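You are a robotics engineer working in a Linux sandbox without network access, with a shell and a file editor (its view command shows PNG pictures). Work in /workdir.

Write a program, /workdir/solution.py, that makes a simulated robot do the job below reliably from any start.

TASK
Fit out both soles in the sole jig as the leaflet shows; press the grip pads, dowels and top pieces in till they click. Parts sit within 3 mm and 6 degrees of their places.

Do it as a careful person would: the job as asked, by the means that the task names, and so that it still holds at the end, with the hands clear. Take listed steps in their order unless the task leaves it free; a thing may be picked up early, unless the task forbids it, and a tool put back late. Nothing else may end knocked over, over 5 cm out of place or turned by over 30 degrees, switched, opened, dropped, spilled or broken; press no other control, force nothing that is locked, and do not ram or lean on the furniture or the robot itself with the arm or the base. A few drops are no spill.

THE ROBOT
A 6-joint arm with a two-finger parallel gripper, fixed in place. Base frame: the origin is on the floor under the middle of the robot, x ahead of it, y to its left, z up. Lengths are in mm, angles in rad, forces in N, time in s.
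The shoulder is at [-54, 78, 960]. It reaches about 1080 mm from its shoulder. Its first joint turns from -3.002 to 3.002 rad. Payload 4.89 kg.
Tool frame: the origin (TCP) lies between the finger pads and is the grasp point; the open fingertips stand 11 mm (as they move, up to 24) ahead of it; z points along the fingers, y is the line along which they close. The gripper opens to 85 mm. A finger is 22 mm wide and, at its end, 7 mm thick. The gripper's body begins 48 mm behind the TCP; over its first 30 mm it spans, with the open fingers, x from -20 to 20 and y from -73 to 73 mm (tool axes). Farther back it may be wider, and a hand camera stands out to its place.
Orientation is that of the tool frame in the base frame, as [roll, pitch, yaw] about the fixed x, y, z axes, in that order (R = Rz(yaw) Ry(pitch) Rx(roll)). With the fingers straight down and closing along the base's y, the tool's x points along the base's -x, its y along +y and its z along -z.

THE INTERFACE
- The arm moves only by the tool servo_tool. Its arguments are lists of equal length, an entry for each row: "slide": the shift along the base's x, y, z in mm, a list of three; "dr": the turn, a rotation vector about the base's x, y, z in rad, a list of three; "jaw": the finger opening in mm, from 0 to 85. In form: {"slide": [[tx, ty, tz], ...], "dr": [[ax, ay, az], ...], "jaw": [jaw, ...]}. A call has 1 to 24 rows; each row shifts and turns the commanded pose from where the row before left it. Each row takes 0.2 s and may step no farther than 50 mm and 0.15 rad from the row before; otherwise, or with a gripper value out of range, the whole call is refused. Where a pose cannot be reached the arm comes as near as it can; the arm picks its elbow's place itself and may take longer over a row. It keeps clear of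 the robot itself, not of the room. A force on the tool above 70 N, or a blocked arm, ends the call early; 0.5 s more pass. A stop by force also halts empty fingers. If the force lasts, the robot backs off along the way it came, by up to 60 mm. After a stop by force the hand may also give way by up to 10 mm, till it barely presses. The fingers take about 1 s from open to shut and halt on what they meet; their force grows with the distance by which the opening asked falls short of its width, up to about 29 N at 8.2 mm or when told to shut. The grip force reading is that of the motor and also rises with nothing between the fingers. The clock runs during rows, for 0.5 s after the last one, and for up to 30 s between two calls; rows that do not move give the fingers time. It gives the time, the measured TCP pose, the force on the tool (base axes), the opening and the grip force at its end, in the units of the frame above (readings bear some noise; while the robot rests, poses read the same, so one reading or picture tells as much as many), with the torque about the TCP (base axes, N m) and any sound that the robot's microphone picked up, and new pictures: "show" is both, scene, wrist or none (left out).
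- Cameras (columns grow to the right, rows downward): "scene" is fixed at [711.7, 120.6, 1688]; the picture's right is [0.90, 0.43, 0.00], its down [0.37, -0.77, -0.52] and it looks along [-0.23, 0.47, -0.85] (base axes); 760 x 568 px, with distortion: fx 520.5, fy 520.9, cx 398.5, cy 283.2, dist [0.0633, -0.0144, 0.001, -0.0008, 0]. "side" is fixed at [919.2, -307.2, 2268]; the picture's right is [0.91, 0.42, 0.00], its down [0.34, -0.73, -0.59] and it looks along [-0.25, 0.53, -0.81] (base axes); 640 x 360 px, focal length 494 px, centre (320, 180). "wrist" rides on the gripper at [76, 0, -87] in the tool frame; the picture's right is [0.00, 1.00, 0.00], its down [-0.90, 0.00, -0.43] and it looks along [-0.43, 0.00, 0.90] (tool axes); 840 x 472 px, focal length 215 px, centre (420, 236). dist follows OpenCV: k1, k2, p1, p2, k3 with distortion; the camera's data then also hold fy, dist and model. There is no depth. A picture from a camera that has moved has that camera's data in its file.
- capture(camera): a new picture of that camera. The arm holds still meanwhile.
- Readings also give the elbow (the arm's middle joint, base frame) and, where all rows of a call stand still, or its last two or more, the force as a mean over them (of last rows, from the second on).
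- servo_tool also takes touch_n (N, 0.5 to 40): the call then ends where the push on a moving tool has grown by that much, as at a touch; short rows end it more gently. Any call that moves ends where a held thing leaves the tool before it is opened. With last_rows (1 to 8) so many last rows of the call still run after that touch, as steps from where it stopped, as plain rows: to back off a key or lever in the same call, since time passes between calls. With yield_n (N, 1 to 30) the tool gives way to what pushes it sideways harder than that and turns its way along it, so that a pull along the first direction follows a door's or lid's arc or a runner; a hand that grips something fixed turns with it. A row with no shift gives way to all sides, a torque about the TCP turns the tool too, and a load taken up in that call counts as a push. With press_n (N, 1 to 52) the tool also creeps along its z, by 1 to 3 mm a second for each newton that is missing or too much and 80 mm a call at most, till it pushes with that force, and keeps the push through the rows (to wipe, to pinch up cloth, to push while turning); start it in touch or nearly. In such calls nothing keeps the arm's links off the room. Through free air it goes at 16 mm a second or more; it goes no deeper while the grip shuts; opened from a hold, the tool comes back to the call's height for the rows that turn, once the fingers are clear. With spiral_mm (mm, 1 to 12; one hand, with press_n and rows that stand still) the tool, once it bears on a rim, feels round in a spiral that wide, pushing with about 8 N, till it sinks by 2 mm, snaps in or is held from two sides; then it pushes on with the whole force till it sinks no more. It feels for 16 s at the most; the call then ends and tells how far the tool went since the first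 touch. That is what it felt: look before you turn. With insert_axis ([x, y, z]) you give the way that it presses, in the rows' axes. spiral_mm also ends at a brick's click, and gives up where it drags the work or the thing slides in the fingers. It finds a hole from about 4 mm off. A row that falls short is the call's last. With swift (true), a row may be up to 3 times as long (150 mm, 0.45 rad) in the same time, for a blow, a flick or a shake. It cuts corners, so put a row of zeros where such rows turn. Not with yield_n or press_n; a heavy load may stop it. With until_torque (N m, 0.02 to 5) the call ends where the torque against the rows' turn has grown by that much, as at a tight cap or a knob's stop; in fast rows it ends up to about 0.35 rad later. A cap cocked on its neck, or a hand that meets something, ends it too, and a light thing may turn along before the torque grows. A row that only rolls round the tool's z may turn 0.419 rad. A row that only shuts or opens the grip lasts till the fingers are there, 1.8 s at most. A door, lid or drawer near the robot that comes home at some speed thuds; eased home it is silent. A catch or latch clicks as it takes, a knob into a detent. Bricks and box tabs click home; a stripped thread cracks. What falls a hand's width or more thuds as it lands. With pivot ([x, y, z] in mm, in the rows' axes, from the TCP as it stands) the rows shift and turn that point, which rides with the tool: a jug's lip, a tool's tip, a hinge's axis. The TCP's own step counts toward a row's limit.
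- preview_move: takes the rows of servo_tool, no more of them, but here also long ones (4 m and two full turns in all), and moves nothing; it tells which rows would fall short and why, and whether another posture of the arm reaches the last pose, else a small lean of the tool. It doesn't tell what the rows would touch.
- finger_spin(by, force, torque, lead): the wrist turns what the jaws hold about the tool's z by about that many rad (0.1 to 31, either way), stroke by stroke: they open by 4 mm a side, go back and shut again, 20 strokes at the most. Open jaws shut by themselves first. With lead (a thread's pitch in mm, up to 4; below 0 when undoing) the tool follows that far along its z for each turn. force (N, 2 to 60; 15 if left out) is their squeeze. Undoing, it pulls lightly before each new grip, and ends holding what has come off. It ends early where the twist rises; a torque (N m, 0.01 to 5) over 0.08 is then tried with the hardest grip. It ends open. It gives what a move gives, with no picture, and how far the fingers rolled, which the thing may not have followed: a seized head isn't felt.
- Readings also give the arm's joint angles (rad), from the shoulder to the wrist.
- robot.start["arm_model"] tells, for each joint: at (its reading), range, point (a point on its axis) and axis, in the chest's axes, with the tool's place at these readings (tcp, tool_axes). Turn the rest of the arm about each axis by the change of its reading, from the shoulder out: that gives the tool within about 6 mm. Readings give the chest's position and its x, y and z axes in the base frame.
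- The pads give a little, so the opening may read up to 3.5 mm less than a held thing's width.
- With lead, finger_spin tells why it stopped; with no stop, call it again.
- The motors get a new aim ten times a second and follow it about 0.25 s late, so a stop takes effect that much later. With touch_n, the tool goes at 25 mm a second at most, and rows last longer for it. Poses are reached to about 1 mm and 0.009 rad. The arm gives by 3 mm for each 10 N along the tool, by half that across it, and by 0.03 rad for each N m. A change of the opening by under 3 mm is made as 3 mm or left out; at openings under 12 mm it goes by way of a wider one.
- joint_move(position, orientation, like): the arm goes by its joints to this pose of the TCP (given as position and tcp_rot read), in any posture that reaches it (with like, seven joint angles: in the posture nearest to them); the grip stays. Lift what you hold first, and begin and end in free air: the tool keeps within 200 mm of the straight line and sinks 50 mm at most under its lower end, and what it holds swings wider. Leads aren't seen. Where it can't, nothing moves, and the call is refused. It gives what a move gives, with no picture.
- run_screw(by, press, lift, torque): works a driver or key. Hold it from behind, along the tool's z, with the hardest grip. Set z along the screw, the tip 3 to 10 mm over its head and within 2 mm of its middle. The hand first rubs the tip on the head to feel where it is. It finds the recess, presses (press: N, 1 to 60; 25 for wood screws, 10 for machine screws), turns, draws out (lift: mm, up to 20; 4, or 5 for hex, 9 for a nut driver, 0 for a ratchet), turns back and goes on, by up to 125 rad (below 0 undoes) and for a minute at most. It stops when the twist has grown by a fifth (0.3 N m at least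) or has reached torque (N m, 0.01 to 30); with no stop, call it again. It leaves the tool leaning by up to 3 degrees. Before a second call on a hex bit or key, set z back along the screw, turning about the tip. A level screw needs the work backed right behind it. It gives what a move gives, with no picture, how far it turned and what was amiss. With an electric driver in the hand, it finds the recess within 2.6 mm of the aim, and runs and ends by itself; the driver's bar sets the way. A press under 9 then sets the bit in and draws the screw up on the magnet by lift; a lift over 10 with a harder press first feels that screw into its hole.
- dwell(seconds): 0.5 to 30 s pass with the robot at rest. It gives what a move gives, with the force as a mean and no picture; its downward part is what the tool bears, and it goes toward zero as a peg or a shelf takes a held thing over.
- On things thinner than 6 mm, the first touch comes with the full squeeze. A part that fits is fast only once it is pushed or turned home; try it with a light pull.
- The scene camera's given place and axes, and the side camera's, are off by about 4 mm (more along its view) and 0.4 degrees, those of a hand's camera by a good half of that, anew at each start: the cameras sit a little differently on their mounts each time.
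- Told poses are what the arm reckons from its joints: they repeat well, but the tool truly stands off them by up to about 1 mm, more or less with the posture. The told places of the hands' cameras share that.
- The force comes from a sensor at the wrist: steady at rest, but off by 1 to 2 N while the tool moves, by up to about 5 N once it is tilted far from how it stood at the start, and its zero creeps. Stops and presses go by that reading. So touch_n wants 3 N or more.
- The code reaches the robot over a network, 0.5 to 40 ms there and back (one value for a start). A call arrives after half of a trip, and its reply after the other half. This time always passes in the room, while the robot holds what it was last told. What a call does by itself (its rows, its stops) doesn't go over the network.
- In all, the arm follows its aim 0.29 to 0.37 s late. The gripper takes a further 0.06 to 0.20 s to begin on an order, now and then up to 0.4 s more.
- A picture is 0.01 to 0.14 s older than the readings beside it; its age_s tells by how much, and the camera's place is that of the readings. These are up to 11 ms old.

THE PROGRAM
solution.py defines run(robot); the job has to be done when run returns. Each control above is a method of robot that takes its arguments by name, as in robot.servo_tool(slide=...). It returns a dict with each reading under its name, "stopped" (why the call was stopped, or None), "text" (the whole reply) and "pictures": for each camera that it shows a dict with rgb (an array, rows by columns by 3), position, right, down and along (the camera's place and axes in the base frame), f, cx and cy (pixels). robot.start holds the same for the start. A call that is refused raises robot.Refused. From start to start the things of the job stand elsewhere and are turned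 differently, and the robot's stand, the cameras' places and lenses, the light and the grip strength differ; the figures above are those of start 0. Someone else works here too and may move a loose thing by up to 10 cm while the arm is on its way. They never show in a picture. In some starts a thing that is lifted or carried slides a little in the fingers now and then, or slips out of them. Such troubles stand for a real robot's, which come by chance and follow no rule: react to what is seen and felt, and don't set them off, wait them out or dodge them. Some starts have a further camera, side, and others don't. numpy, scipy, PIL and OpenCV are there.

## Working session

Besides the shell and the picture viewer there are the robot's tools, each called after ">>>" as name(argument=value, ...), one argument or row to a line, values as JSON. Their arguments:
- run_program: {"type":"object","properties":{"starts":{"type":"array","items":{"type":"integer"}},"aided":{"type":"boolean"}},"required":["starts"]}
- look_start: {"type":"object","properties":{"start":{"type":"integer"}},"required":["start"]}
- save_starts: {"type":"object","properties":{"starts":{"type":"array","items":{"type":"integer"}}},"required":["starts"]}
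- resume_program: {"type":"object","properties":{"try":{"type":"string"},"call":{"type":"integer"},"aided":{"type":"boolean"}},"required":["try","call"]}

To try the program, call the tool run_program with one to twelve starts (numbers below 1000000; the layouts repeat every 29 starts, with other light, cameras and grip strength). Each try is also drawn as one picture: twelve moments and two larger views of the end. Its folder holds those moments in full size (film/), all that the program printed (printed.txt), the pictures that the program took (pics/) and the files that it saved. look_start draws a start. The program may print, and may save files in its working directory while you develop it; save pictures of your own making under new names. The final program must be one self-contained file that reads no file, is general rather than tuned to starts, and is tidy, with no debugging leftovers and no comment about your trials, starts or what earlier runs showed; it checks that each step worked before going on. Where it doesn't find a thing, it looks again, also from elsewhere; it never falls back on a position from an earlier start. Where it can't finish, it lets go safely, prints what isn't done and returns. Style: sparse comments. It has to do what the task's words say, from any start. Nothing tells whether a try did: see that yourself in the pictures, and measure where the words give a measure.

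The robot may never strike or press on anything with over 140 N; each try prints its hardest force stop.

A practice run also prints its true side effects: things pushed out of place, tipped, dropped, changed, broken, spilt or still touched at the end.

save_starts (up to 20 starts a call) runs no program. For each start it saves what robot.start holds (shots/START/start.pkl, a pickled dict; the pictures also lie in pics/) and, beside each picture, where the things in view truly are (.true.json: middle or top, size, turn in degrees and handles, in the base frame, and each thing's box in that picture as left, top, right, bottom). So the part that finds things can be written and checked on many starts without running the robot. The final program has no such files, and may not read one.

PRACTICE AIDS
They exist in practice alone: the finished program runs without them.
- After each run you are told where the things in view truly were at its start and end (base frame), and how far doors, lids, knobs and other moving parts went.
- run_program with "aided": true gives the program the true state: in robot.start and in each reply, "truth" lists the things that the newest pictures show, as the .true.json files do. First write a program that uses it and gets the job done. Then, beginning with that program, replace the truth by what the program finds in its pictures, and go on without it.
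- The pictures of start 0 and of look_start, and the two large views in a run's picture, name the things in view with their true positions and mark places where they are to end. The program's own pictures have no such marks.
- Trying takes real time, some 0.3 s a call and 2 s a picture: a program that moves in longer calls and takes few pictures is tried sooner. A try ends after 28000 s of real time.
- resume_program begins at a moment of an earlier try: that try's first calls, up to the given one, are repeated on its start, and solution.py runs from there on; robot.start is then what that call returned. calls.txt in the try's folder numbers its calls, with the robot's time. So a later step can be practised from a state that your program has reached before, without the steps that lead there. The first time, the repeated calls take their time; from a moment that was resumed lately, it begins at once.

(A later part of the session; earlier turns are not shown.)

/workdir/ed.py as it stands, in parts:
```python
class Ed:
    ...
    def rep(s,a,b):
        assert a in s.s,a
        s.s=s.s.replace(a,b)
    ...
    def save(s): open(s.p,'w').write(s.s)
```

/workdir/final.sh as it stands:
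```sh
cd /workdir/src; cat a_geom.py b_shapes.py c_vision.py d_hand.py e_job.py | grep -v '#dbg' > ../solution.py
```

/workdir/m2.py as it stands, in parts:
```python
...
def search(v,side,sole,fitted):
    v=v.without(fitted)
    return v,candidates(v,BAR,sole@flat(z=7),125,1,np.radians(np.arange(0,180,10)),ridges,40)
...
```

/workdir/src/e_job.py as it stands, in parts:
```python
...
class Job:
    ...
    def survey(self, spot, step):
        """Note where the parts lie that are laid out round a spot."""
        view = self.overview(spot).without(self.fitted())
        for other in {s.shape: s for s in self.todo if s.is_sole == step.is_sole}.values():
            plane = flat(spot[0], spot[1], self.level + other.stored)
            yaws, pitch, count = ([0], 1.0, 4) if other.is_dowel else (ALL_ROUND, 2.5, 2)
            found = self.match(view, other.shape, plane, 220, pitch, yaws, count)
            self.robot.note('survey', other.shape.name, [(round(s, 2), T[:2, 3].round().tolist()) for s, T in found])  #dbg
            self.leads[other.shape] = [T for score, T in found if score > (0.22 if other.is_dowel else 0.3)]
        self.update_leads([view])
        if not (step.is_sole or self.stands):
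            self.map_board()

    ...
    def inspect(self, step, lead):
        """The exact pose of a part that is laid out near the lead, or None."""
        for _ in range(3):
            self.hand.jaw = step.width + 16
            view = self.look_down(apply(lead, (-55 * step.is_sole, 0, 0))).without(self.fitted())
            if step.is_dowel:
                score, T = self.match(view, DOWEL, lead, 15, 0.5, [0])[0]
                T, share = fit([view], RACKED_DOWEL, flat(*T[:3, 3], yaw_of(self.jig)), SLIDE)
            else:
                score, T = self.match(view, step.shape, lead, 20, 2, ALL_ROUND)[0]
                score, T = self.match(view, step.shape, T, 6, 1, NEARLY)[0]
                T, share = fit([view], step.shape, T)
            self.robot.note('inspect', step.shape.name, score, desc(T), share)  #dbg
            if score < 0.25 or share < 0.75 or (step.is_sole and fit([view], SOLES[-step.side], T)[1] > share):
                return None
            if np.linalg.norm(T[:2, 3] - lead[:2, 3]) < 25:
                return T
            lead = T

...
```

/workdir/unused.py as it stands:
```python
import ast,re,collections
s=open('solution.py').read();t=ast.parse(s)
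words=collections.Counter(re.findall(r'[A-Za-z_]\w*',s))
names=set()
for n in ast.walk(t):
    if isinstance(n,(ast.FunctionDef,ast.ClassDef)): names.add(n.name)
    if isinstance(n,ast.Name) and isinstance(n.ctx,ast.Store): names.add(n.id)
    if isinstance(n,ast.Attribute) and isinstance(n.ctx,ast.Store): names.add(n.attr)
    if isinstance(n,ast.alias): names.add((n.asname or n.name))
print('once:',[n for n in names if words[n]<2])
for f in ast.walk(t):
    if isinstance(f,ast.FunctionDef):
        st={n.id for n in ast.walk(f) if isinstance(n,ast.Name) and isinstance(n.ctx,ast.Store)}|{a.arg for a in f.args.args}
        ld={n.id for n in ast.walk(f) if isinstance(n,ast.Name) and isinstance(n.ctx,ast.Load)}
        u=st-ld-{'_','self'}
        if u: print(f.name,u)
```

>>> run_program(
  starts=[71,78,79,80,81,82,83,84,85,86,87,88],
  aided=true,
)

```text
start 71: the program ran to its end; ended at 459 s after 329 calls; force stops 0; side effects: none; picture: runs/048_start71/film.png
truly, at the start (base frame, mm): left sole middle [225.0, 901.0, 767.0], turned 47.0 degrees; dark heel lift middle [588.0, 411.0, 763.0], turned 45.0 degrees; pale heel lift middle [465.0, 419.0, 763.0], turned 45.0 degrees; tan heel lift middle [647.0, 469.0, 763.0], turned 45.0 degrees; right sole middle [139.0, 982.0, 767.0], turned 47.0 degrees; dark heel lift middle [582.0, 534.0, 763.0], turned 45.0 degrees; pale heel lift middle [653.0, 346.0, 763.0], turned 45.0 degrees; tan heel lift middle [530.0, 353.0, 763.0], turned 45.0 degrees; heel dowel middle [685.0, 404.0, 763.0], turned -45.0 degrees; heel dowel middle [712.0, 430.0, 763.0], turned -45.0 degrees; rubber top piece middle [595.0, 288.0, 764.0], turned 45.0 degrees; grip pad middle [664.0, 571.0, 760.0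], turned -45.0 degrees; heel dowel middle [711.0, 376.0, 763.0], turned -45.0 degrees; heel dowel middle [738.0, 403.0, 763.0], turned -45.0 degrees; rubber top piece middle [524.0, 477.0, 764.0], turned 45.0 degrees; grip pad middle [749.0, 485.0, 760.0], turned -45.0 degrees
truly, at the end (base frame, mm): left sole middle [361.0, 744.0, 767.0], turned 45.0 degrees; dark heel lift middle [389.0, 588.0, 775.0], turned 45.0 degrees; pale heel lift middle [388.0, 588.0, 781.0], turned 45.0 degrees; tan heel lift middle [389.0, 588.0, 787.0], turned 45.0 degrees; right sole middle [454.0, 651.0, 767.0], turned 45.0 degrees; dark heel lift middle [298.0, 679.0, 775.0], turned 46.0 degrees; pale heel lift middle [297.0, 679.0, 781.0], turned 45.0 degrees; tan heel lift middle [298.0, 679.0, 787.0], turned 46.0 degrees; heel dowel middle [398.0, 597.0, 779.0], turned -46.0 degrees; heel dowel middle [379.0, 579.0, 779.0], turned -46.0 degrees; rubber top piece middle [298.0, 679.0, 795.0], turned 45.0 degrees; grip pad middle [399.0, 784.0, 772.0], turned 46.0 degrees; heel dowel middle [307.0, 688.0, 779.0], turned -45.0 degrees; heel dowel middle [289.0, 669.0, 779.0], turned -45.0 degrees; rubber top piece middle [389.0, 588.0, 795.0], turned 45.0 degrees; grip pad middle [494.0, 689.0, 772.0], turned 45.0 degrees

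start 78: the program ran to its end; ended at 438 s after 333 calls; force stops 0; side effects: none; picture: runs/048_start78/film.png
truly, at the start (base frame, mm): left sole middle [116.0, 743.0, 767.0], turned 42.0 degrees; dark heel lift middle [487.0, 363.0, 763.0], turned 39.0 degrees; pale heel lift middle [366.0, 383.0, 763.0], turned 39.0 degrees; tan heel lift middle [551.0, 414.0, 763.0], turned 39.0 degrees; right sole middle [36.0, 830.0, 767.0], turned 42.0 degrees; dark heel lift middle [494.0, 486.0, 763.0], turned 39.0 degrees; pale heel lift middle [545.0, 291.0, 763.0], turned 39.0 degrees; tan heel lift middle [423.0, 312.0, 763.0], turned 39.0 degrees; heel dowel middle [582.0, 345.0, 763.0], turned -51.0 degrees; heel dowel middle [612.0, 369.0, 763.0], turned -51.0 degrees; rubber top piece middle [481.0, 240.0, 764.0], turned 39.0 degrees; grip pad middle [579.0, 514.0, 760.0], turned -51.0 degrees; heel dowel middle [606.0, 316.0, 763.0], turned -51.0 degrees; heel dowel middle [635.0, 340.0, 763.0], turned -51.0 degrees; rubber top piece middle [430.0, 435.0, 764.0], turned 39.0 degrees; grip pad middle [654.0, 420.0, 760.0], turned -51.0 degrees
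truly, at the end (base frame, mm): left sole middle [290.0, 674.0, 767.0], turned 45.0 degrees; dark heel lift middle [319.0, 517.0, 775.0], turned 45.0 degrees; pale heel lift middle [319.0, 516.0, 781.0], turned 45.0 degrees; tan heel lift middle [319.0, 517.0, 787.0], turned 45.0 degrees; right sole middle [384.0, 580.0, 767.0], turned 45.0 degrees; dark heel lift middle [228.0, 609.0, 775.0], turned 45.0 degrees; pale heel lift middle [226.0, 609.0, 781.0], turned 45.0 degrees; tan heel lift middle [227.0, 608.0, 787.0], turned 45.0 degrees; rubber top piece middle [227.0, 609.0, 795.0], turned 45.0 degrees; grip pad middle [423.0, 619.0, 772.0], turned 46.0 degrees; rubber top piece middle [319.0, 516.0, 795.0], turned 45.0 degrees; grip pad middle [329.0, 713.0, 772.0], turned 45.0 degrees; leaflet middle [534.0, 859.0, 873.0], turned -37.0 degrees; heel parts board middle [520.0, 390.0, 750.0], turned -51.0 degrees; sole rest middle [74.0, 785.0, 751.0], turned -48.0 degrees

start 79: the program ran to its end; ended at 439 s after 320 calls; force stops 0; side effects: none; picture: runs/048_start79/film.png
truly, at the start (base frame, mm): left sole middle [149.0, 831.0, 767.0], turned 72.0 degrees; dark heel lift middle [524.0, 373.0, 763.0], turned 50.0 degrees; pale heel lift middle [401.0, 370.0, 763.0], turned 50.0 degrees; tan heel lift middle [577.0, 435.0, 763.0], turned 50.0 degrees; right sole middle [37.0, 867.0, 767.0], turned 72.0 degrees; dark heel lift middle [507.0, 495.0, 763.0], turned 50.0 degrees; pale heel lift middle [595.0, 313.0, 763.0], turned 50.0 degrees; tan heel lift middle [471.0, 310.0, 763.0], turned 50.0 degrees; heel dowel middle [621.0, 374.0, 763.0], turned -40.0 degrees; heel dowel middle [645.0, 403.0, 763.0], turned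 -40.0 degrees; rubber top piece middle [542.0, 251.0, 764.0], turned 50.0 degrees; grip pad middle [586.0, 538.0, 760.0], turned -40.0 degrees; heel dowel middle [650.0, 349.0, 763.0], turned -40.0 degrees; heel dowel middle [674.0, 378.0, 763.0], turned -40.0 degrees; rubber top piece middle [454.0, 432.0, 764.0], turned 50.0 degrees; grip pad middle [677.0, 461.0, 760.0], turned -40.0 degrees
truly, at the end (base frame, mm): left sole middle [290.0, 673.0, 767.0], turned 45.0 degrees; dark heel lift middle [319.0, 517.0, 775.0], turned 45.0 degrees; pale heel lift middle [319.0, 516.0, 781.0], turned 45.0 degrees; tan heel lift middle [319.0, 517.0, 787.0], turned 45.0 degrees; right sole middle [384.0, 580.0, 767.0], turned 45.0 degrees; dark heel lift middle [227.0, 609.0, 775.0], turned 45.0 degrees; pale heel lift middle [227.0, 608.0, 781.0], turned 45.0 degrees; tan heel lift middle [227.0, 609.0, 787.0], turned 45.0 degrees; rubber top piece middle [319.0, 517.0, 795.0], turned 45.0 degrees; grip pad middle [329.0, 713.0, 772.0], turned 46.0 degrees; rubber top piece middle [227.0, 609.0, 795.0], turned 45.0 degrees; grip pad middle [423.0, 619.0, 772.0], turned 45.0 degrees; leaflet middle [603.0, 784.0, 873.0], turned -41.0 degrees; heel parts board middle [552.0, 405.0, 750.0], turned -40.0 degrees

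start 80: the program ran to its end; ended at 494 s after 350 calls; force stops 0; side effects: none; picture: runs/048_start80/film.png
truly, at the start (base frame, mm): left sole middle [135.0, 810.0, 767.0], turned 41.0 degrees; dark heel lift middle [534.0, 374.0, 763.0], turned 41.0 degrees; pale heel lift middle [412.0, 390.0, 763.0], turned 41.0 degrees; tan heel lift middle [597.0, 427.0, 763.0], turned 41.0 degrees; right sole middle [57.0, 899.0, 767.0], turned 41.0 degrees; dark heel lift middle [537.0, 497.0, 763.0], turned 41.0 degrees; pale heel lift middle [594.0, 304.0, 763.0], turned 41.0 degrees; tan heel lift middle [472.0, 320.0, 763.0], turned 41.0 degrees; heel dowel middle [630.0, 359.0, 763.0], turned -49.0 degrees; heel dowel middle [659.0, 384.0, 763.0], turned -49.0 degrees; rubber top piece middle [532.0, 250.0, 764.0], turned 41.0 degrees; grip pad middle [621.0, 527.0, 760.0], turned -49.0 degrees; heel dowel middle [655.0, 331.0, 763.0], turned -49.0 degrees; heel dowel middle [683.0, 355.0, 763.0], turned -49.0 degrees; rubber top piece middle [474.0, 443.0, 764.0], turned 41.0 degrees; grip pad middle [699.0, 436.0, 760.0], turned -49.0 degrees
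truly, at the end (base frame, mm): left sole middle [325.0, 709.0, 767.0], turned 45.0 degrees; dark heel lift middle [354.0, 552.0, 775.0], turned 45.0 degrees; pale heel lift middle [354.0, 552.0, 781.0], turned 46.0 degrees; tan heel lift middle [354.0, 552.0, 787.0], turned 46.0 degrees; right sole middle [418.0, 616.0, 767.0], turned 45.0 degrees; dark heel lift middle [262.0, 643.0, 775.0], turned 46.0 degrees; pale heel lift middle [262.0, 644.0, 781.0], turned 46.0 degrees; tan heel lift middle [263.0, 644.0, 787.0], turned 46.0 degrees; rubber top piece middle [262.0, 644.0, 795.0], turned 46.0 degrees; grip pad middle [364.0, 749.0, 772.0], turned 46.0 degrees; rubber top piece middle [354.0, 552.0, 795.0], turned 45.0 degrees; grip pad middle [458.0, 654.0, 772.0], turned 46.0 degrees; leaflet middle [653.0, 804.0, 873.0], turned -42.0 degrees; heel parts board middle [567.0, 401.0, 750.0], turned -49.0 degrees
pale lift on the left sole: stopped in row 5: the held thing left the tool; trying again

start 81: the program ran to its end; ended at 486 s after 345 calls; force stops 0; side effects: none; picture: runs/048_start81/film.png
truly, at the start (base frame, mm): left sole middle [198.0, 888.0, 767.0], turned 31.0 degrees; dark heel lift middle [617.0, 497.0, 763.0], turned 42.0 degrees; pale heel lift middle [494.0, 510.0, 763.0], turned 42.0 degrees; tan heel lift middle [677.0, 552.0, 763.0], turned 42.0 degrees; right sole middle [138.0, 989.0, 767.0], turned 31.0 degrees; dark heel lift middle [615.0, 620.0, 763.0], turned 42.0 degrees; pale heel lift middle [679.0, 429.0, 763.0], turned 42.0 degrees; tan heel lift middle [556.0, 442.0, 763.0], turned 42.0 degrees; heel dowel middle [712.0, 486.0, 763.0], turned -48.0 degrees; heel dowel middle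 [740.0, 512.0, 763.0], turned -48.0 degrees; rubber top piece middle [618.0, 374.0, 764.0], turned 42.0 degrees; grip pad middle [698.0, 654.0, 760.0], turned -48.0 degrees; heel dowel middle [738.0, 458.0, 763.0], turned -48.0 degrees; heel dowel middle [766.0, 483.0, 763.0], turned -48.0 degrees; rubber top piece middle [554.0, 565.0, 764.0], turned 42.0 degrees; grip pad middle [780.0, 565.0, 760.0], turned -48.0 degrees
truly, at the end (base frame, mm): left sole middle [396.0, 780.0, 767.0], turned 45.0 degrees; dark heel lift middle [333.0, 716.0, 775.0], turned 45.0 degrees; pale heel lift middle [333.0, 716.0, 781.0], turned 45.0 degrees; tan heel lift middle [333.0, 715.0, 787.0], turned 45.0 degrees; right sole middle [490.0, 687.0, 767.0], turned 45.0 degrees; dark heel lift middle [425.0, 624.0, 775.0], turned 45.0 degrees; pale heel lift middle [425.0, 624.0, 781.0], turned 45.0 degrees; tan heel lift middle [425.0, 623.0, 787.0], turned 45.0 degrees; rubber top piece middle [333.0, 716.0, 795.0], turned 45.0 degrees; grip pad middle [530.0, 725.0, 772.0], turned 46.0 degrees; rubber top piece middle [425.0, 624.0, 795.0], turned 45.0 degrees; grip pad middle [435.0, 820.0, 772.0], turned 44.0 degrees; leaflet middle [689.0, 937.0, 873.0], turned -37.0 degrees; heel parts board middle [648.0, 526.0, 750.0], turned -48.0 degrees
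right sole: it lies askew in the fingers; trying again

start 82: the program ran to its end; ended at 468 s after 336 calls; force stops 0; side effects: none; picture: runs/048_start82/film.png
truly, at the start (base frame, mm): left sole middle [219.0, 762.0, 767.0], turned 49.0 degrees; dark heel lift middle [606.0, 380.0, 763.0], turned 39.0 degrees; pale heel lift middle [484.0, 400.0, 763.0], turned 39.0 degrees; tan heel lift middle [669.0, 431.0, 763.0], turned 39.0 degrees; right sole middle [131.0, 840.0, 767.0], turned 49.0 degrees; dark heel lift middle [611.0, 503.0, 763.0], turned 39.0 degrees; pale heel lift middle [663.0, 308.0, 763.0], turned 39.0 degrees; tan heel lift middle [542.0, 328.0, 763.0], turned 39.0 degrees; heel dowel middle [700.0, 363.0, 763.0], turned -51.0 degrees; heel dowel middle [730.0, 387.0, 763.0], turned -51.0 degrees; rubber top piece middle [600.0, 257.0, 764.0], turned 39.0 degrees; grip pad middle [697.0, 531.0, 760.0], turned -51.0 degrees; heel dowel middle [724.0, 333.0, 763.0], turned -51.0 degrees; heel dowel middle [754.0, 357.0, 763.0], turned -51.0 degrees; rubber top piece middle [548.0, 451.0, 764.0], turned 39.0 degrees; grip pad middle [772.0, 438.0, 760.0], turned -51.0 degrees
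truly, at the end (base frame, mm): left sole middle [395.0, 709.0, 767.0], turned 45.0 degrees; dark heel lift middle [424.0, 553.0, 775.0], turned 45.0 degrees; pale heel lift middle [425.0, 553.0, 781.0], turned 45.0 degrees; tan heel lift middle [425.0, 553.0, 787.0], turned 45.0 degrees; right sole middle [489.0, 615.0, 767.0], turned 45.0 degrees; dark heel lift middle [332.0, 644.0, 775.0], turned 45.0 degrees; pale heel lift middle [332.0, 644.0, 781.0], turned 45.0 degrees; tan heel lift middle [332.0, 645.0, 787.0], turned 44.0 degrees; rubber top piece middle [332.0, 645.0, 795.0], turned 45.0 degrees; grip pad middle [434.0, 748.0, 772.0], turned 46.0 degrees; rubber top piece middle [424.0, 553.0, 795.0], turned 45.0 degrees; grip pad middle [529.0, 654.0, 772.0], turned 46.0 degrees; leaflet middle [593.0, 938.0, 873.0], turned -46.0 degrees; heel parts board middle [639.0, 406.0, 750.0], turned -51.0 degrees; sole rest middle [173.0, 799.0, 751.0], turned -41.0 degrees

start 83: the program ran to its end; ended at 498 s after 348 calls; force stops 0; side effects: none; picture: runs/048_start83/film.png
truly, at the start (base frame, mm): left sole middle [193.0, 926.0, 767.0], turned 66.0 degrees; dark heel lift middle [546.0, 469.0, 763.0], turned 35.0 degrees; pale heel lift middle [426.0, 497.0, 763.0], turned 35.0 degrees; tan heel lift middle [613.0, 517.0, 763.0], turned 35.0 degrees; right sole middle [85.0, 974.0, 767.0], turned 66.0 degrees; dark heel lift middle [560.0, 592.0, 763.0], turned 35.0 degrees; pale heel lift middle [599.0, 394.0, 763.0], turned 35.0 degrees; tan heel lift middle [479.0, 422.0, 763.0], turned 35.0 degrees; heel dowel middle [640.0, 446.0, 763.0], turned -55.0 degrees; heel dowel middle [671.0, 468.0, 763.0], turned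 -55.0 degrees; rubber top piece middle [532.0, 347.0, 764.0], turned 35.0 degrees; grip pad middle [647.0, 614.0, 760.0], turned -55.0 degrees; heel dowel middle [662.0, 415.0, 763.0], turned -55.0 degrees; heel dowel middle [693.0, 437.0, 763.0], turned -55.0 degrees; rubber top piece middle [493.0, 545.0, 764.0], turned 35.0 degrees; grip pad middle [716.0, 516.0, 760.0], turned -55.0 degrees
truly, at the end (base frame, mm): left sole middle [326.0, 780.0, 767.0], turned 45.0 degrees; dark heel lift middle [263.0, 714.0, 775.0], turned 45.0 degrees; pale heel lift middle [354.0, 623.0, 781.0], turned 45.0 degrees; tan heel lift middle [354.0, 623.0, 787.0], turned 45.0 degrees; right sole middle [419.0, 687.0, 767.0], turned 45.0 degrees; dark heel lift middle [354.0, 624.0, 775.0], turned 45.0 degrees; pale heel lift middle [263.0, 714.0, 781.0], turned 46.0 degrees; tan heel lift middle [262.0, 714.0, 787.0], turned 45.0 degrees; rubber top piece middle [354.0, 624.0, 795.0], turned 45.0 degrees; grip pad middle [364.0, 820.0, 772.0], turned 46.0 degrees; rubber top piece middle [263.0, 714.0, 795.0], turned 45.0 degrees; grip pad middle [459.0, 725.0, 772.0], turned 46.0 degrees; leaflet middle [597.0, 954.0, 873.0], turned -39.0 degrees; heel parts board middle [581.0, 494.0, 750.0], turned -55.0 degrees; sole rest middle [138.0, 948.0, 751.0], turned -24.0 degrees

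start 84: the program ran to its end; ended at 449 s after 339 calls; force stops 0; side effects: none; picture: runs/048_start84/film.png
truly, at the start (base frame, mm): left sole middle [237.0, 841.0, 767.0], turned 59.0 degrees; dark heel lift middle [625.0, 380.0, 763.0], turned 41.0 degrees; pale heel lift middle [503.0, 396.0, 763.0], turned 41.0 degrees; tan heel lift middle [687.0, 434.0, 763.0], turned 41.0 degrees; right sole middle [136.0, 901.0, 767.0], turned 59.0 degrees; dark heel lift middle [627.0, 503.0, 763.0], turned 41.0 degrees; pale heel lift middle [685.0, 310.0, 763.0], turned 41.0 degrees; tan heel lift middle [563.0, 327.0, 763.0], turned 41.0 degrees; heel dowel middle [721.0, 366.0, 763.0], turned -49.0 degrees; heel dowel middle [749.0, 391.0, 763.0], turned -49.0 degrees; rubber top piece middle [623.0, 257.0, 764.0], turned 41.0 degrees; grip pad middle [712.0, 534.0, 760.0], turned -49.0 degrees; heel dowel middle [745.0, 337.0, 763.0], turned -49.0 degrees; heel dowel middle [774.0, 362.0, 763.0], turned -49.0 degrees; rubber top piece middle [565.0, 450.0, 764.0], turned 41.0 degrees; grip pad middle [790.0, 443.0, 760.0], turned -49.0 degrees
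truly, at the end (base frame, mm): left sole middle [396.0, 709.0, 767.0], turned 45.0 degrees; dark heel lift middle [426.0, 551.0, 775.0], turned 46.0 degrees; pale heel lift middle [426.0, 551.0, 781.0], turned 45.0 degrees; tan heel lift middle [425.0, 551.0, 787.0], turned 46.0 degrees; right sole middle [490.0, 615.0, 767.0], turned 45.0 degrees; dark heel lift middle [332.0, 644.0, 775.0], turned 45.0 degrees; pale heel lift middle [333.0, 644.0, 781.0], turned 45.0 degrees; tan heel lift middle [332.0, 644.0, 787.0], turned 45.0 degrees; rubber top piece middle [425.0, 551.0, 795.0], turned 46.0 degrees; grip pad middle [435.0, 748.0, 772.0], turned 45.0 degrees; rubber top piece middle [333.0, 644.0, 795.0], turned 45.0 degrees; grip pad middle [529.0, 654.0, 772.0], turned 46.0 degrees; leaflet middle [638.0, 859.0, 873.0], turned -45.0 degrees; heel parts board middle [657.0, 408.0, 750.0], turned -49.0 degrees

start 85: the program ran to its end; ended at 447 s after 326 calls; force stops 0; side effects: none; picture: runs/048_start85/film.png
truly, at the start (base frame, mm): left sole middle [297.0, 844.0, 767.0], turned 43.0 degrees; dark heel lift middle [623.0, 426.0, 763.0], turned 41.0 degrees; pale heel lift middle [501.0, 443.0, 763.0], turned 41.0 degrees; tan heel lift middle [686.0, 480.0, 763.0], turned 41.0 degrees; right sole middle [216.0, 930.0, 767.0], turned 43.0 degrees; dark heel lift middle [626.0, 550.0, 763.0], turned 41.0 degrees; pale heel lift middle [683.0, 357.0, 763.0], turned 41.0 degrees; tan heel lift middle [561.0, 373.0, 763.0], turned 41.0 degrees; heel dowel middle [719.0, 412.0, 763.0], turned -49.0 degrees; heel dowel middle [747.0, 437.0, 763.0], turned -49.0 degrees; rubber top piece middle [621.0, 303.0, 764.0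], turned 41.0 degrees; grip pad middle [710.0, 580.0, 760.0], turned -49.0 degrees; heel dowel middle [743.0, 383.0, 763.0], turned -49.0 degrees; heel dowel middle [772.0, 408.0, 763.0], turned -49.0 degrees; rubber top piece middle [563.0, 496.0, 764.0], turned 41.0 degrees; grip pad middle [788.0, 489.0, 760.0], turned -49.0 degrees
truly, at the end (base frame, mm): left sole middle [431.0, 744.0, 767.0], turned 44.0 degrees; dark heel lift middle [367.0, 680.0, 775.0], turned 45.0 degrees; pale heel lift middle [461.0, 588.0, 781.0], turned 45.0 degrees; tan heel lift middle [461.0, 587.0, 787.0], turned 45.0 degrees; right sole middle [525.0, 651.0, 767.0], turned 45.0 degrees; dark heel lift middle [460.0, 588.0, 775.0], turned 45.0 degrees; pale heel lift middle [368.0, 681.0, 781.0], turned 45.0 degrees; tan heel lift middle [368.0, 680.0, 787.0], turned 44.0 degrees; rubber top piece middle [368.0, 680.0, 795.0], turned 44.0 degrees; grip pad middle [471.0, 784.0, 772.0], turned 44.0 degrees; rubber top piece middle [460.0, 588.0, 795.0], turned 45.0 degrees; grip pad middle [565.0, 690.0, 772.0], turned 45.0 degrees; leaflet middle [736.0, 870.0, 873.0], turned -47.0 degrees; heel parts board middle [655.0, 454.0, 750.0], turned -49.0 degrees; sole rest middle [255.0, 886.0, 751.0], turned -47.0 degrees

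start 86: the program ran to its end; ended at 448 s after 328 calls; force stops 0; side effects: none; picture: runs/048_start86/film.png
truly, at the start (base frame, mm): left sole middle [197.0, 801.0, 767.0], turned 45.0 degrees; dark heel lift middle [595.0, 458.0, 763.0], turned 46.0 degrees; pale heel lift middle [472.0, 462.0, 763.0], turned 46.0 degrees; tan heel lift middle [651.0, 518.0, 763.0], turned 46.0 degrees; right sole middle [114.0, 885.0, 767.0], turned 45.0 degrees; dark heel lift middle [585.0, 581.0, 763.0], turned 46.0 degrees; pale heel lift middle [662.0, 395.0, 763.0], turned 46.0 degrees; tan heel lift middle [538.0, 399.0, 763.0], turned 46.0 degrees; heel dowel middle [691.0, 453.0, 763.0], turned -44.0 degrees; heel dowel middle [717.0, 481.0, 763.0], turned -44.0 degrees; rubber top piece middle [605.0, 335.0, 764.0], turned 46.0 degrees; grip pad middle [666.0, 620.0, 760.0], turned -44.0 degrees; heel dowel middle [719.0, 427.0, 763.0], turned -44.0 degrees; heel dowel middle [745.0, 455.0, 763.0], turned -44.0 degrees; rubber top piece middle [528.0, 521.0, 764.0], turned 46.0 degrees; grip pad middle [753.0, 537.0, 760.0], turned -44.0 degrees
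truly, at the end (base frame, mm): left sole middle [360.0, 744.0, 767.0], turned 45.0 degrees; dark heel lift middle [297.0, 679.0, 775.0], turned 45.0 degrees; pale heel lift middle [297.0, 679.0, 781.0], turned 45.0 degrees; tan heel lift middle [390.0, 588.0, 787.0], turned 46.0 degrees; right sole middle [454.0, 651.0, 767.0], turned 45.0 degrees; dark heel lift middle [390.0, 587.0, 775.0], turned 45.0 degrees; pale heel lift middle [391.0, 587.0, 781.0], turned 46.0 degrees; tan heel lift middle [298.0, 679.0, 787.0], turned 45.0 degrees; rubber top piece middle [390.0, 587.0, 795.0], turned 45.0 degrees; grip pad middle [399.0, 784.0, 772.0], turned 45.0 degrees; rubber top piece middle [297.0, 679.0, 795.0], turned 45.0 degrees; grip pad middle [494.0, 690.0, 772.0], turned 45.0 degrees; leaflet middle [632.0, 923.0, 873.0], turned -45.0 degrees; heel parts board middle [624.0, 489.0, 750.0], turned -44.0 degrees; sole rest middle [154.0, 841.0, 751.0], turned -45.0 degrees

start 87: the program ran to its end; ended at 466 s after 320 calls; force stops 0; side effects: none; picture: runs/048_start87/film.png
truly, at the start (base frame, mm): left sole middle [239.0, 892.0, 767.0], turned 63.0 degrees; dark heel lift middle [639.0, 440.0, 763.0], turned 48.0 degrees; pale heel lift middle [516.0, 442.0, 763.0], turned 48.0 degrees; tan heel lift middle [694.0, 501.0, 763.0], turned 48.0 degrees; right sole middle [134.0, 945.0, 767.0], turned 63.0 degrees; dark heel lift middle [626.0, 563.0, 763.0], turned 48.0 degrees; pale heel lift middle [707.0, 379.0, 763.0], turned 48.0 degrees; tan heel lift middle [584.0, 380.0, 763.0], turned 48.0 degrees; heel dowel middle [735.0, 438.0, 763.0], turned -42.0 degrees; heel dowel middle [761.0, 466.0, 763.0], turned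 -42.0 degrees; rubber top piece middle [652.0, 318.0, 764.0], turned 48.0 degrees; grip pad middle [706.0, 604.0, 760.0], turned -42.0 degrees; heel dowel middle [763.0, 412.0, 763.0], turned -42.0 degrees; heel dowel middle [789.0, 440.0, 763.0], turned -42.0 degrees; rubber top piece middle [571.0, 502.0, 764.0], turned 48.0 degrees; grip pad middle [795.0, 523.0, 760.0], turned -42.0 degrees
truly, at the end (base frame, mm): left sole middle [396.0, 779.0, 767.0], turned 45.0 degrees; dark heel lift middle [424.0, 623.0, 775.0], turned 45.0 degrees; pale heel lift middle [424.0, 624.0, 781.0], turned 45.0 degrees; tan heel lift middle [425.0, 624.0, 787.0], turned 45.0 degrees; right sole middle [489.0, 686.0, 767.0], turned 45.0 degrees; dark heel lift middle [333.0, 715.0, 775.0], turned 45.0 degrees; pale heel lift middle [333.0, 715.0, 781.0], turned 45.0 degrees; tan heel lift middle [332.0, 715.0, 787.0], turned 44.0 degrees; rubber top piece middle [332.0, 715.0, 795.0], turned 45.0 degrees; grip pad middle [435.0, 819.0, 772.0], turned 45.0 degrees; rubber top piece middle [424.0, 623.0, 795.0], turned 44.0 degrees; grip pad middle [529.0, 725.0, 772.0], turned 45.0 degrees; leaflet middle [592.0, 976.0, 873.0], turned -30.0 degrees; heel parts board middle [667.0, 472.0, 750.0], turned -42.0 degrees; sole rest middle [186.0, 916.0, 751.0], turned -27.0 degrees

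start 88: the program ran to its end; ended at 455 s after 344 calls; force stops 0; side effects: none; picture: runs/048_start88/film.png
truly, at the start (base frame, mm): left sole middle [246.0, 777.0, 767.0], turned 16.0 degrees; dark heel lift middle [650.0, 378.0, 763.0], turned 42.0 degrees; pale heel lift middle [528.0, 392.0, 763.0], turned 42.0 degrees; tan heel lift middle [711.0, 433.0, 763.0], turned 42.0 degrees; right sole middle [213.0, 890.0, 767.0], turned 16.0 degrees; dark heel lift middle [650.0, 501.0, 763.0], turned 42.0 degrees; pale heel lift middle [711.0, 309.0, 763.0], turned 42.0 degrees; tan heel lift middle [589.0, 323.0, 763.0], turned 42.0 degrees; heel dowel middle [746.0, 365.0, 763.0], turned -48.0 degrees; heel dowel middle [774.0, 391.0, 763.0], turned -48.0 degrees; rubber top piece middle [650.0, 255.0, 764.0], turned 42.0 degrees; grip pad middle [734.0, 533.0, 760.0], turned -48.0 degrees; heel dowel middle [771.0, 337.0, 763.0], turned -48.0 degrees; heel dowel middle [799.0, 362.0, 763.0], turned -48.0 degrees; rubber top piece middle [589.0, 447.0, 764.0], turned 42.0 degrees; grip pad middle [814.0, 444.0, 760.0], turned -48.0 degrees
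truly, at the end (base frame, mm): left sole middle [431.0, 673.0, 767.0], turned 44.0 degrees; dark heel lift middle [368.0, 609.0, 775.0], turned 44.0 degrees; pale heel lift middle [459.0, 517.0, 781.0], turned 45.0 degrees; tan heel lift middle [460.0, 517.0, 787.0], turned 45.0 degrees; right sole middle [525.0, 580.0, 767.0], turned 45.0 degrees; dark heel lift middle [460.0, 516.0, 775.0], turned 45.0 degrees; pale heel lift middle [368.0, 609.0, 781.0], turned 44.0 degrees; tan heel lift middle [367.0, 608.0, 787.0], turned 44.0 degrees; rubber top piece middle [368.0, 609.0, 795.0], turned 44.0 degrees; grip pad middle [471.0, 713.0, 772.0], turned 45.0 degrees; rubber top piece middle [460.0, 517.0, 795.0], turned 45.0 degrees; grip pad middle [564.0, 619.0, 772.0], turned 46.0 degrees; leaflet middle [767.0, 774.0, 873.0], turned -54.0 degrees; heel parts board middle [682.0, 406.0, 750.0], turned -48.0 degrees
```

```bash
cd /workdir; cat > m8.py <<'EOF'
import re,glob,sys,collections,numpy as np
D=collections.defaultdict(list)
for d in sys.argv[1:]:
    cur='';tag=d[-2:];held=None
    for l in open(d+'/log.txt'):
        if not l.startswith('   #'): continue
        l=l[5:].strip();w=l.split()
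        if w[0]=='=====': cur=w[2] if w[2]=='sole' else w[1]
        elif w[0]=='jig': D['jig share (.88)'].append((float(re.search(r'\] ([\d.]+) level',l).group(1)),tag))
        elif w[0]=='inspect':
            sc=float(re.search(r' ([-\d.]+) \[',l).group(1));D[f'inspect score {cur} (.25)'].append((sc,tag));D[f'inspect share {cur} (.75)'].append((float(w[-1]),tag))
        elif w[0]=='pregrasp':
            D[f'pregrasp share {cur} (.7)'].append((float(w[-1]),tag));p=eval(re.search(r'\[[^\]]*\]',l).group(0));D['-pregrasp shift (1.5)'].append((-round(float(np.linalg.norm(p)),2),tag+cur))
        elif w[0]=='held': held=float(w[-1])
        elif w[0]=='loose': D[f'held share {cur} (.62)'].append((max(held,float(w[-1])),tag))
        elif w[0]=='sole': D['track share (.7)'].append((float(w[-1]),tag+cur))
        elif w[0]=='plugged': D['plugged (.8)'].append((round(float(w[1]),2),tag))
        elif w[0]=='underside':
            v=np.array(l[l.index('[')+1:-1].split(),float)
            if len(v): D[f'underside {cur} (.8)'].append((round(np.percentile(v,25),2),tag))
        elif w[0]=='check':
            p=eval(re.search(r'\[[^\]]*\]',l).group(0));D[f'check score {cur} (.3)'].append((float(w[1]),tag));D[f'check share {cur} (.55)'].append((float(w[-1]),tag))
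            D['-check xy (2.6)'].append((-round(float(np.hypot(*p[:2])),2),tag+cur))
            if cur not in('grip','top'): D['-check z (2)'].append((-p[2],tag+cur))
            D['check z (-3.5)'].append((p[2],tag+cur))
        elif w[0]=='final':
            p=eval(re.search(r'\[[^\]]*\]',l).group(0));D['-final (1.8)'].append((-round(float(np.linalg.norm(p)),2),tag));D['-final yaw (1.15)'].append((-abs(float(re.search(r'yaw ([-\d.]+)',l).group(1))),tag))
for k in sorted(D): print(k,' '.join(f'{a}@{b}' for a,b in sorted(D[k])[:4]))
EOF
python3 m8.py runs/048_*; grep -B12 -A12 "askew" runs/048_start81/log.txt | grep "#" | cut -c1-190
```

```text
-check xy (2.6) -2.98@81sole -1.32@78dark -0.98@78dark -0.93@83dark
-check z (2) -0.57@88pale -0.52@88pale -0.36@71pale -0.34@80pale
-final (1.8) -1.32@87 -1.24@71 -1.19@79 -1.17@78
-final yaw (1.15) -0.75@85 -0.71@88 -0.6@82 -0.59@86
-pregrasp shift (1.5) -0.82@82top -0.77@78grip -0.77@85grip -0.71@88dowel
check score dark (.3) 0.73@81 0.75@81 0.78@83 0.78@83
check score grip (.3) 0.81@81 0.88@83 0.88@86 0.89@81
check score pale (.3) -0.01@80 0.87@81 0.87@86 0.88@81
check score sole (.3) -0.01@81 0.8@81 0.82@81 0.83@86
check score tan (.3) 0.78@81 0.78@86 0.82@79 0.82@83
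check score top (.3) 0.79@83 0.81@83 0.82@81 0.84@85
check share dark (.55) 0.73@88 0.75@78 0.77@78 0.79@82
check share grip (.55) 0.93@88 0.95@83 0.95@85 0.96@78
check share pale (.55) 0.83@80 0.85@83 0.87@87 0.88@78
check share sole (.55) 0.13@81 0.97@88 0.97@88 0.98@83
check share tan (.55) 0.84@83 0.87@88 0.88@78 0.89@88
check share top (.55) 0.96@71 0.96@71 0.96@80 0.96@82
check z (-3.5) -3.96@80pale -1.0@79top -0.95@82top -0.94@83top
held share dark (.62) 0.82@88 0.83@78 0.88@83 0.88@88
held share dowel (.62) 0.94@79 0.97@86 1.0@71 1.0@71
held share grip (.62) 0.93@81 0.93@82 0.93@88 0.93@88
held share pale (.62) 0.92@83 0.93@71 0.93@82 0.93@84
held share sole (.62) 0.58@81 0.91@84 0.94@81 0.95@81
held share tan (.62) 0.9@87 0.92@83 0.92@88 0.93@71
held share top (.62) 0.82@83 0.83@85 0.84@88 0.87@78
inspect score dark (.25) 0.82@81 0.83@86 0.83@88 0.84@83
inspect score dowel (.25) 0.31@83 0.31@83 0.32@83 0.33@81
inspect score grip (.25) 0.83@81 0.84@85 0.85@85 0.86@81
inspect score pale (.25) 0.87@81 0.88@82 0.88@86 0.9@79
inspect score sole (.25) 0.01@86 0.03@71 0.04@83 0.05@88
inspect score tan (.25) 0.8@81 0.82@82 0.86@86 0.87@71
inspect score top (.25) 0.77@79 0.79@85 0.8@80 0.81@81
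inspect share dark (.75) 0.9@88 0.91@83 0.92@85 0.93@84
inspect share dowel (.75) 0.91@78 0.95@80 0.96@85 1.0@71
inspect share grip (.75) 0.94@81 0.94@81 0.94@87 0.95@87
inspect share pale (.75) 0.93@88 0.94@83 0.95@88 0.97@83
inspect share sole (.75) 0.13@71 0.19@86 0.24@83 0.34@88
inspect share tan (.75) 0.95@88 0.98@71 0.98@78 0.98@78
inspect share top (.75) 0.93@80 0.93@86 0.94@83 0.95@79
jig share (.88) 0.98@71 0.98@82 0.98@83 0.98@85
plugged (.8) 1.05@86 1.08@78 1.08@82 1.09@88
pregrasp share dark (.7) 0.92@85 0.94@88 0.96@83 0.97@79
pregrasp share dowel (.7) 0.92@79 0.94@79 0.95@88 0.96@80
pregrasp share grip (.7) 0.98@80 0.98@83 0.98@88 1.0@71
pregrasp share pale (.7) 0.9@83 0.94@88 0.95@88 0.96@83
pregrasp share sole (.7) 0.96@85 0.97@81 0.98@83 0.98@88
pregrasp share tan (.7) 0.97@85 0.98@83 0.98@88 0.98@88
pregrasp share top (.7) 0.93@85 0.94@79 0.95@79 0.95@82
track share (.7) 0.66@80pale 0.93@84grip 0.94@78dowel 0.94@82grip
underside grip (.8) 0.9@81 0.92@80 0.92@81 0.92@88
underside top (.8) 0.86@81 0.87@86 0.87@86 0.88@84
   # err [0.13, 0.22, 12.53] yaw -0.36 tilt [-0.35, 0.02]
   # err [-0.35, 0.38, 12.25] yaw -0.26 tilt [0.05, 0.38]
   # held [5.97, -5.05, 3.26] yaw -3.31 tilt [-0.06, -1.8] 0.22
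   # loose [-8.34, 0.24, -8.38] yaw 0.56 tilt [0.3, -0.14] 0.58
   # TROUBLE it lies askew in the fingers
   # check -0.01 [2.91, -0.63, -0.82] yaw 0.03 tilt [0.0, 0.0] 0.13
   # hunt [(0.73, [-54.0, 281.0]), (0.44, [38.0, 253.0]), (0.41, [-98.0, 293.0]), (0.36, [-11.0, 256.0]), (0.33, [-142.0, 305.0]), (0.24, [-11.0, 302.0])]
```

```bash
cd /workdir; awk '/===== right sole/{f=1} f{print; n++} n>34{exit}' runs/048_start81/log.txt | cut -c1-200
```

```text
   # ===== right sole
33 t56.9 9r [-277.4, 111.6, -0.4] j69.0  -> [136.7, 905.8, 850.1] F[-0.3, -0.5, 0.4] w67.5 g0.0 mean force: [-0.65, -0.69, 0.71]
34 capture {'camera': 'wrist'}
   # inspect right sole 0.54 [137.14, 990.44, 772.79] yaw 30.76 tilt [0.0, 0.0] 0.99
   # plan (np.float64(0.82), '[-39.52, -0.04, 6.7] yaw -180.00 tilt [27.47, -0.0]', 53, 16, 'fit')
35 t59.2 7r [-33.5, 64.4, -43.6] j69.0  -> [103.1, 970.6, 806.9] F[-0.1, -2.1, 2.4] w67.5 g0.1 mean force: [-0.25, -1.62, 2.35]
36 capture {'camera': 'wrist'}
   # pregrasp [-0.55, -0.06, 0.0] yaw -0.07 tilt [0.0, 0.0] 0.97
37 t61.1 6r [0.0, 0.0, -27.4] j69.0 {'touch_n': 5} -> [103.2, 970.6, 779.3] F[-0.6, -2.6, 2.0] w67.5 g0.1 
38 t62.0 1r [0.0, 0.0, 0.0] j69.0  -> [103.2, 970.6, 779.3] F[-0.7, -2.6, 1.8] w67.5 g0.0 mean force: [-0.59, -2.5, 2.02]
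39 t63.7 2r [0.0, 0.0, 0.0] j0.0  -> [103.1, 970.5, 779.6] F[-0.4, -2.6, 1.9] w54.0 g36.6 mean force: [-0.61, -2.57, 2.17]
   # hold [-0.12  0.31 -0.06]
40 t67.2 14r [357.9, -310.9, 40.0] j0.0  -> [461.0, 659.6, 818.8] F[-0.1, -1.1, 0.6] w54.0 g36.5 mean force: [0.05, -1.56, 0.46]
41 capture {'camera': 'wrist'}
   # held [-0.2, 0.3, -0.11] yaw -0.42 tilt [-0.0, -0.23] 0.91
   # loose [-0.27, 0.46, 0.04] yaw -0.35 tilt [-0.1, 0.17] 0.94
42 t68.3 2r [0.6, -0.3, -28.1] j0.0  -> [461.7, 658.7, 791.9] F[-0.9, -2.4, 4.5] w53.1 g15.8 
43 t69.4 2r [-0.3, 0.5, -1.1] j0.0  -> [461.6, 659.1, 792.0] F[-0.1, -3.4, 6.2] w53.1 g34.7 
44 t70.5 2r [-0.2, 0.3, -1.2] j0.0  -> [461.3, 659.6, 792.0] F[0.1, -4.1, 8.0] w53.1 g35.3 
45 t71.5 2r [0.0, -0.1, -1.2] j0.0  -> [461.3, 659.7, 792.0] F[-0.2, -4.7, 10.2] w53.1 g34.9 
   # err [0.13, 0.22, 12.53] yaw -0.36 tilt [-0.35, 0.02]
46 t72.7 11r [0.0, 0.0, -16.0] j0.0 {'touch_n': 5} -> [461.3, 659.6, 792.0] F[-0.2, -1.3, 3.0] w53.1 g34.7 stopped in row 3: the force on the tool changed by as much as was asked; the commanded pose n
47 t73.6 1r [0.0, 0.0, 0.0] j0.0  -> [460.9, 659.5, 792.0] F[0.1, -1.7, 1.8] w53.1 g34.5 mean force: [0.04, -2.08, 2.56]
   # err [-0.35, 0.38, 12.25] yaw -0.26 tilt [0.05, 0.38]
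48 t75.1 4r [-8.4, -9.3, 32.0] j0.0  -> [452.7, 650.5, 823.5] F[0.3, -1.0, 0.6] w53.1 g34.6 mean force: [0.07, -1.29, 0.73]
49 capture {'camera': 'wrist'}
   # held [5.97, -5.05, 3.26] yaw -3.31 tilt [-0.06, -1.8] 0.22
   # loose [-8.34, 0.24, -8.38] yaw 0.56 tilt [0.3, -0.14] 0.58
   # TROUBLE it lies askew in the fingers
50 t78.8 12r [-275.7, 223.4, 14.3] j0.0  -> [176.3, 873.7, 838.1] F[0.3, -0.7, -0.5] w53.1 g35.1 mean force: [0.18, -0.71, -0.38]
51 t81.9 24r [0.0, 0.0, -78.7] j0.0 {'touch_n': 4} -> [176.9, 873.7, 803.4] F[0.2, -1.2, -0.7] w53.1 g34.8 stopped in row 13: the force on the tool changed by as much as was asked; the commanded pose 
52 t83.2 2r [0.0, 0.0, 0.0] j61.1  -> [176.8, 873.8, 804.0] F[0.1, -1.0, 0.1] w61.2 g0.0 mean force: [0.12, -1.06, -0.13]
53 t84.0 1r [0.0, -0.0, 25.0] j61.1  -> [176.7, 874.0, 828.8] F[0.1, -1.4, -0.1] w61.5 g0.1 
54 t87.3 12r [329.3, -170.3, 22.0] j61.1  -> [506.2, 703.4, 851.1] F[-0.4, -1.1, 0.1] w61.2 g0.1 mean force: [0.06, -1.1, 0.25]
55 capture {'camera': 'wrist'}
```

```bash
cd /workdir; python3 - <<'EOF'
from ed import Ed
e=Ed('e_job.py')
e.rep('''            if score < 0.25 or share < 0.75 or''','''            if score < 0.18 or share < 0.75 or''')
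e.rep('''(0.22 if other.is_dowel else 0.3)''','''(0.2 if other.is_dowel else 0.3)''')
e.save()
EOF
grep -h "# survey dowel" runs/048_*/log.txt | python3 -c "
import sys,re
v=sorted(s for l in sys.stdin for s,_ in eval(l[l.index('['):]));print(v[:12])"; sh final.sh; python3 -c "import solution"; python3 unused.py; awk 'length>120{print FILENAME": "FNR": "length}' solution.py; grep -n "note(\|desc(\|dbg\|open(" solution.py; wc -l solution.py; cp solution.py final_v5.py; rm -rf src_v5; cp -r src src_v5
```

```text
[0.31, 0.32, 0.33, 0.34, 0.34, 0.34, 0.35, 0.35, 0.36, 0.36, 0.37, 0.38]
once: ['run']
contour {'radius', 'walls'}
1458 solution.py
```

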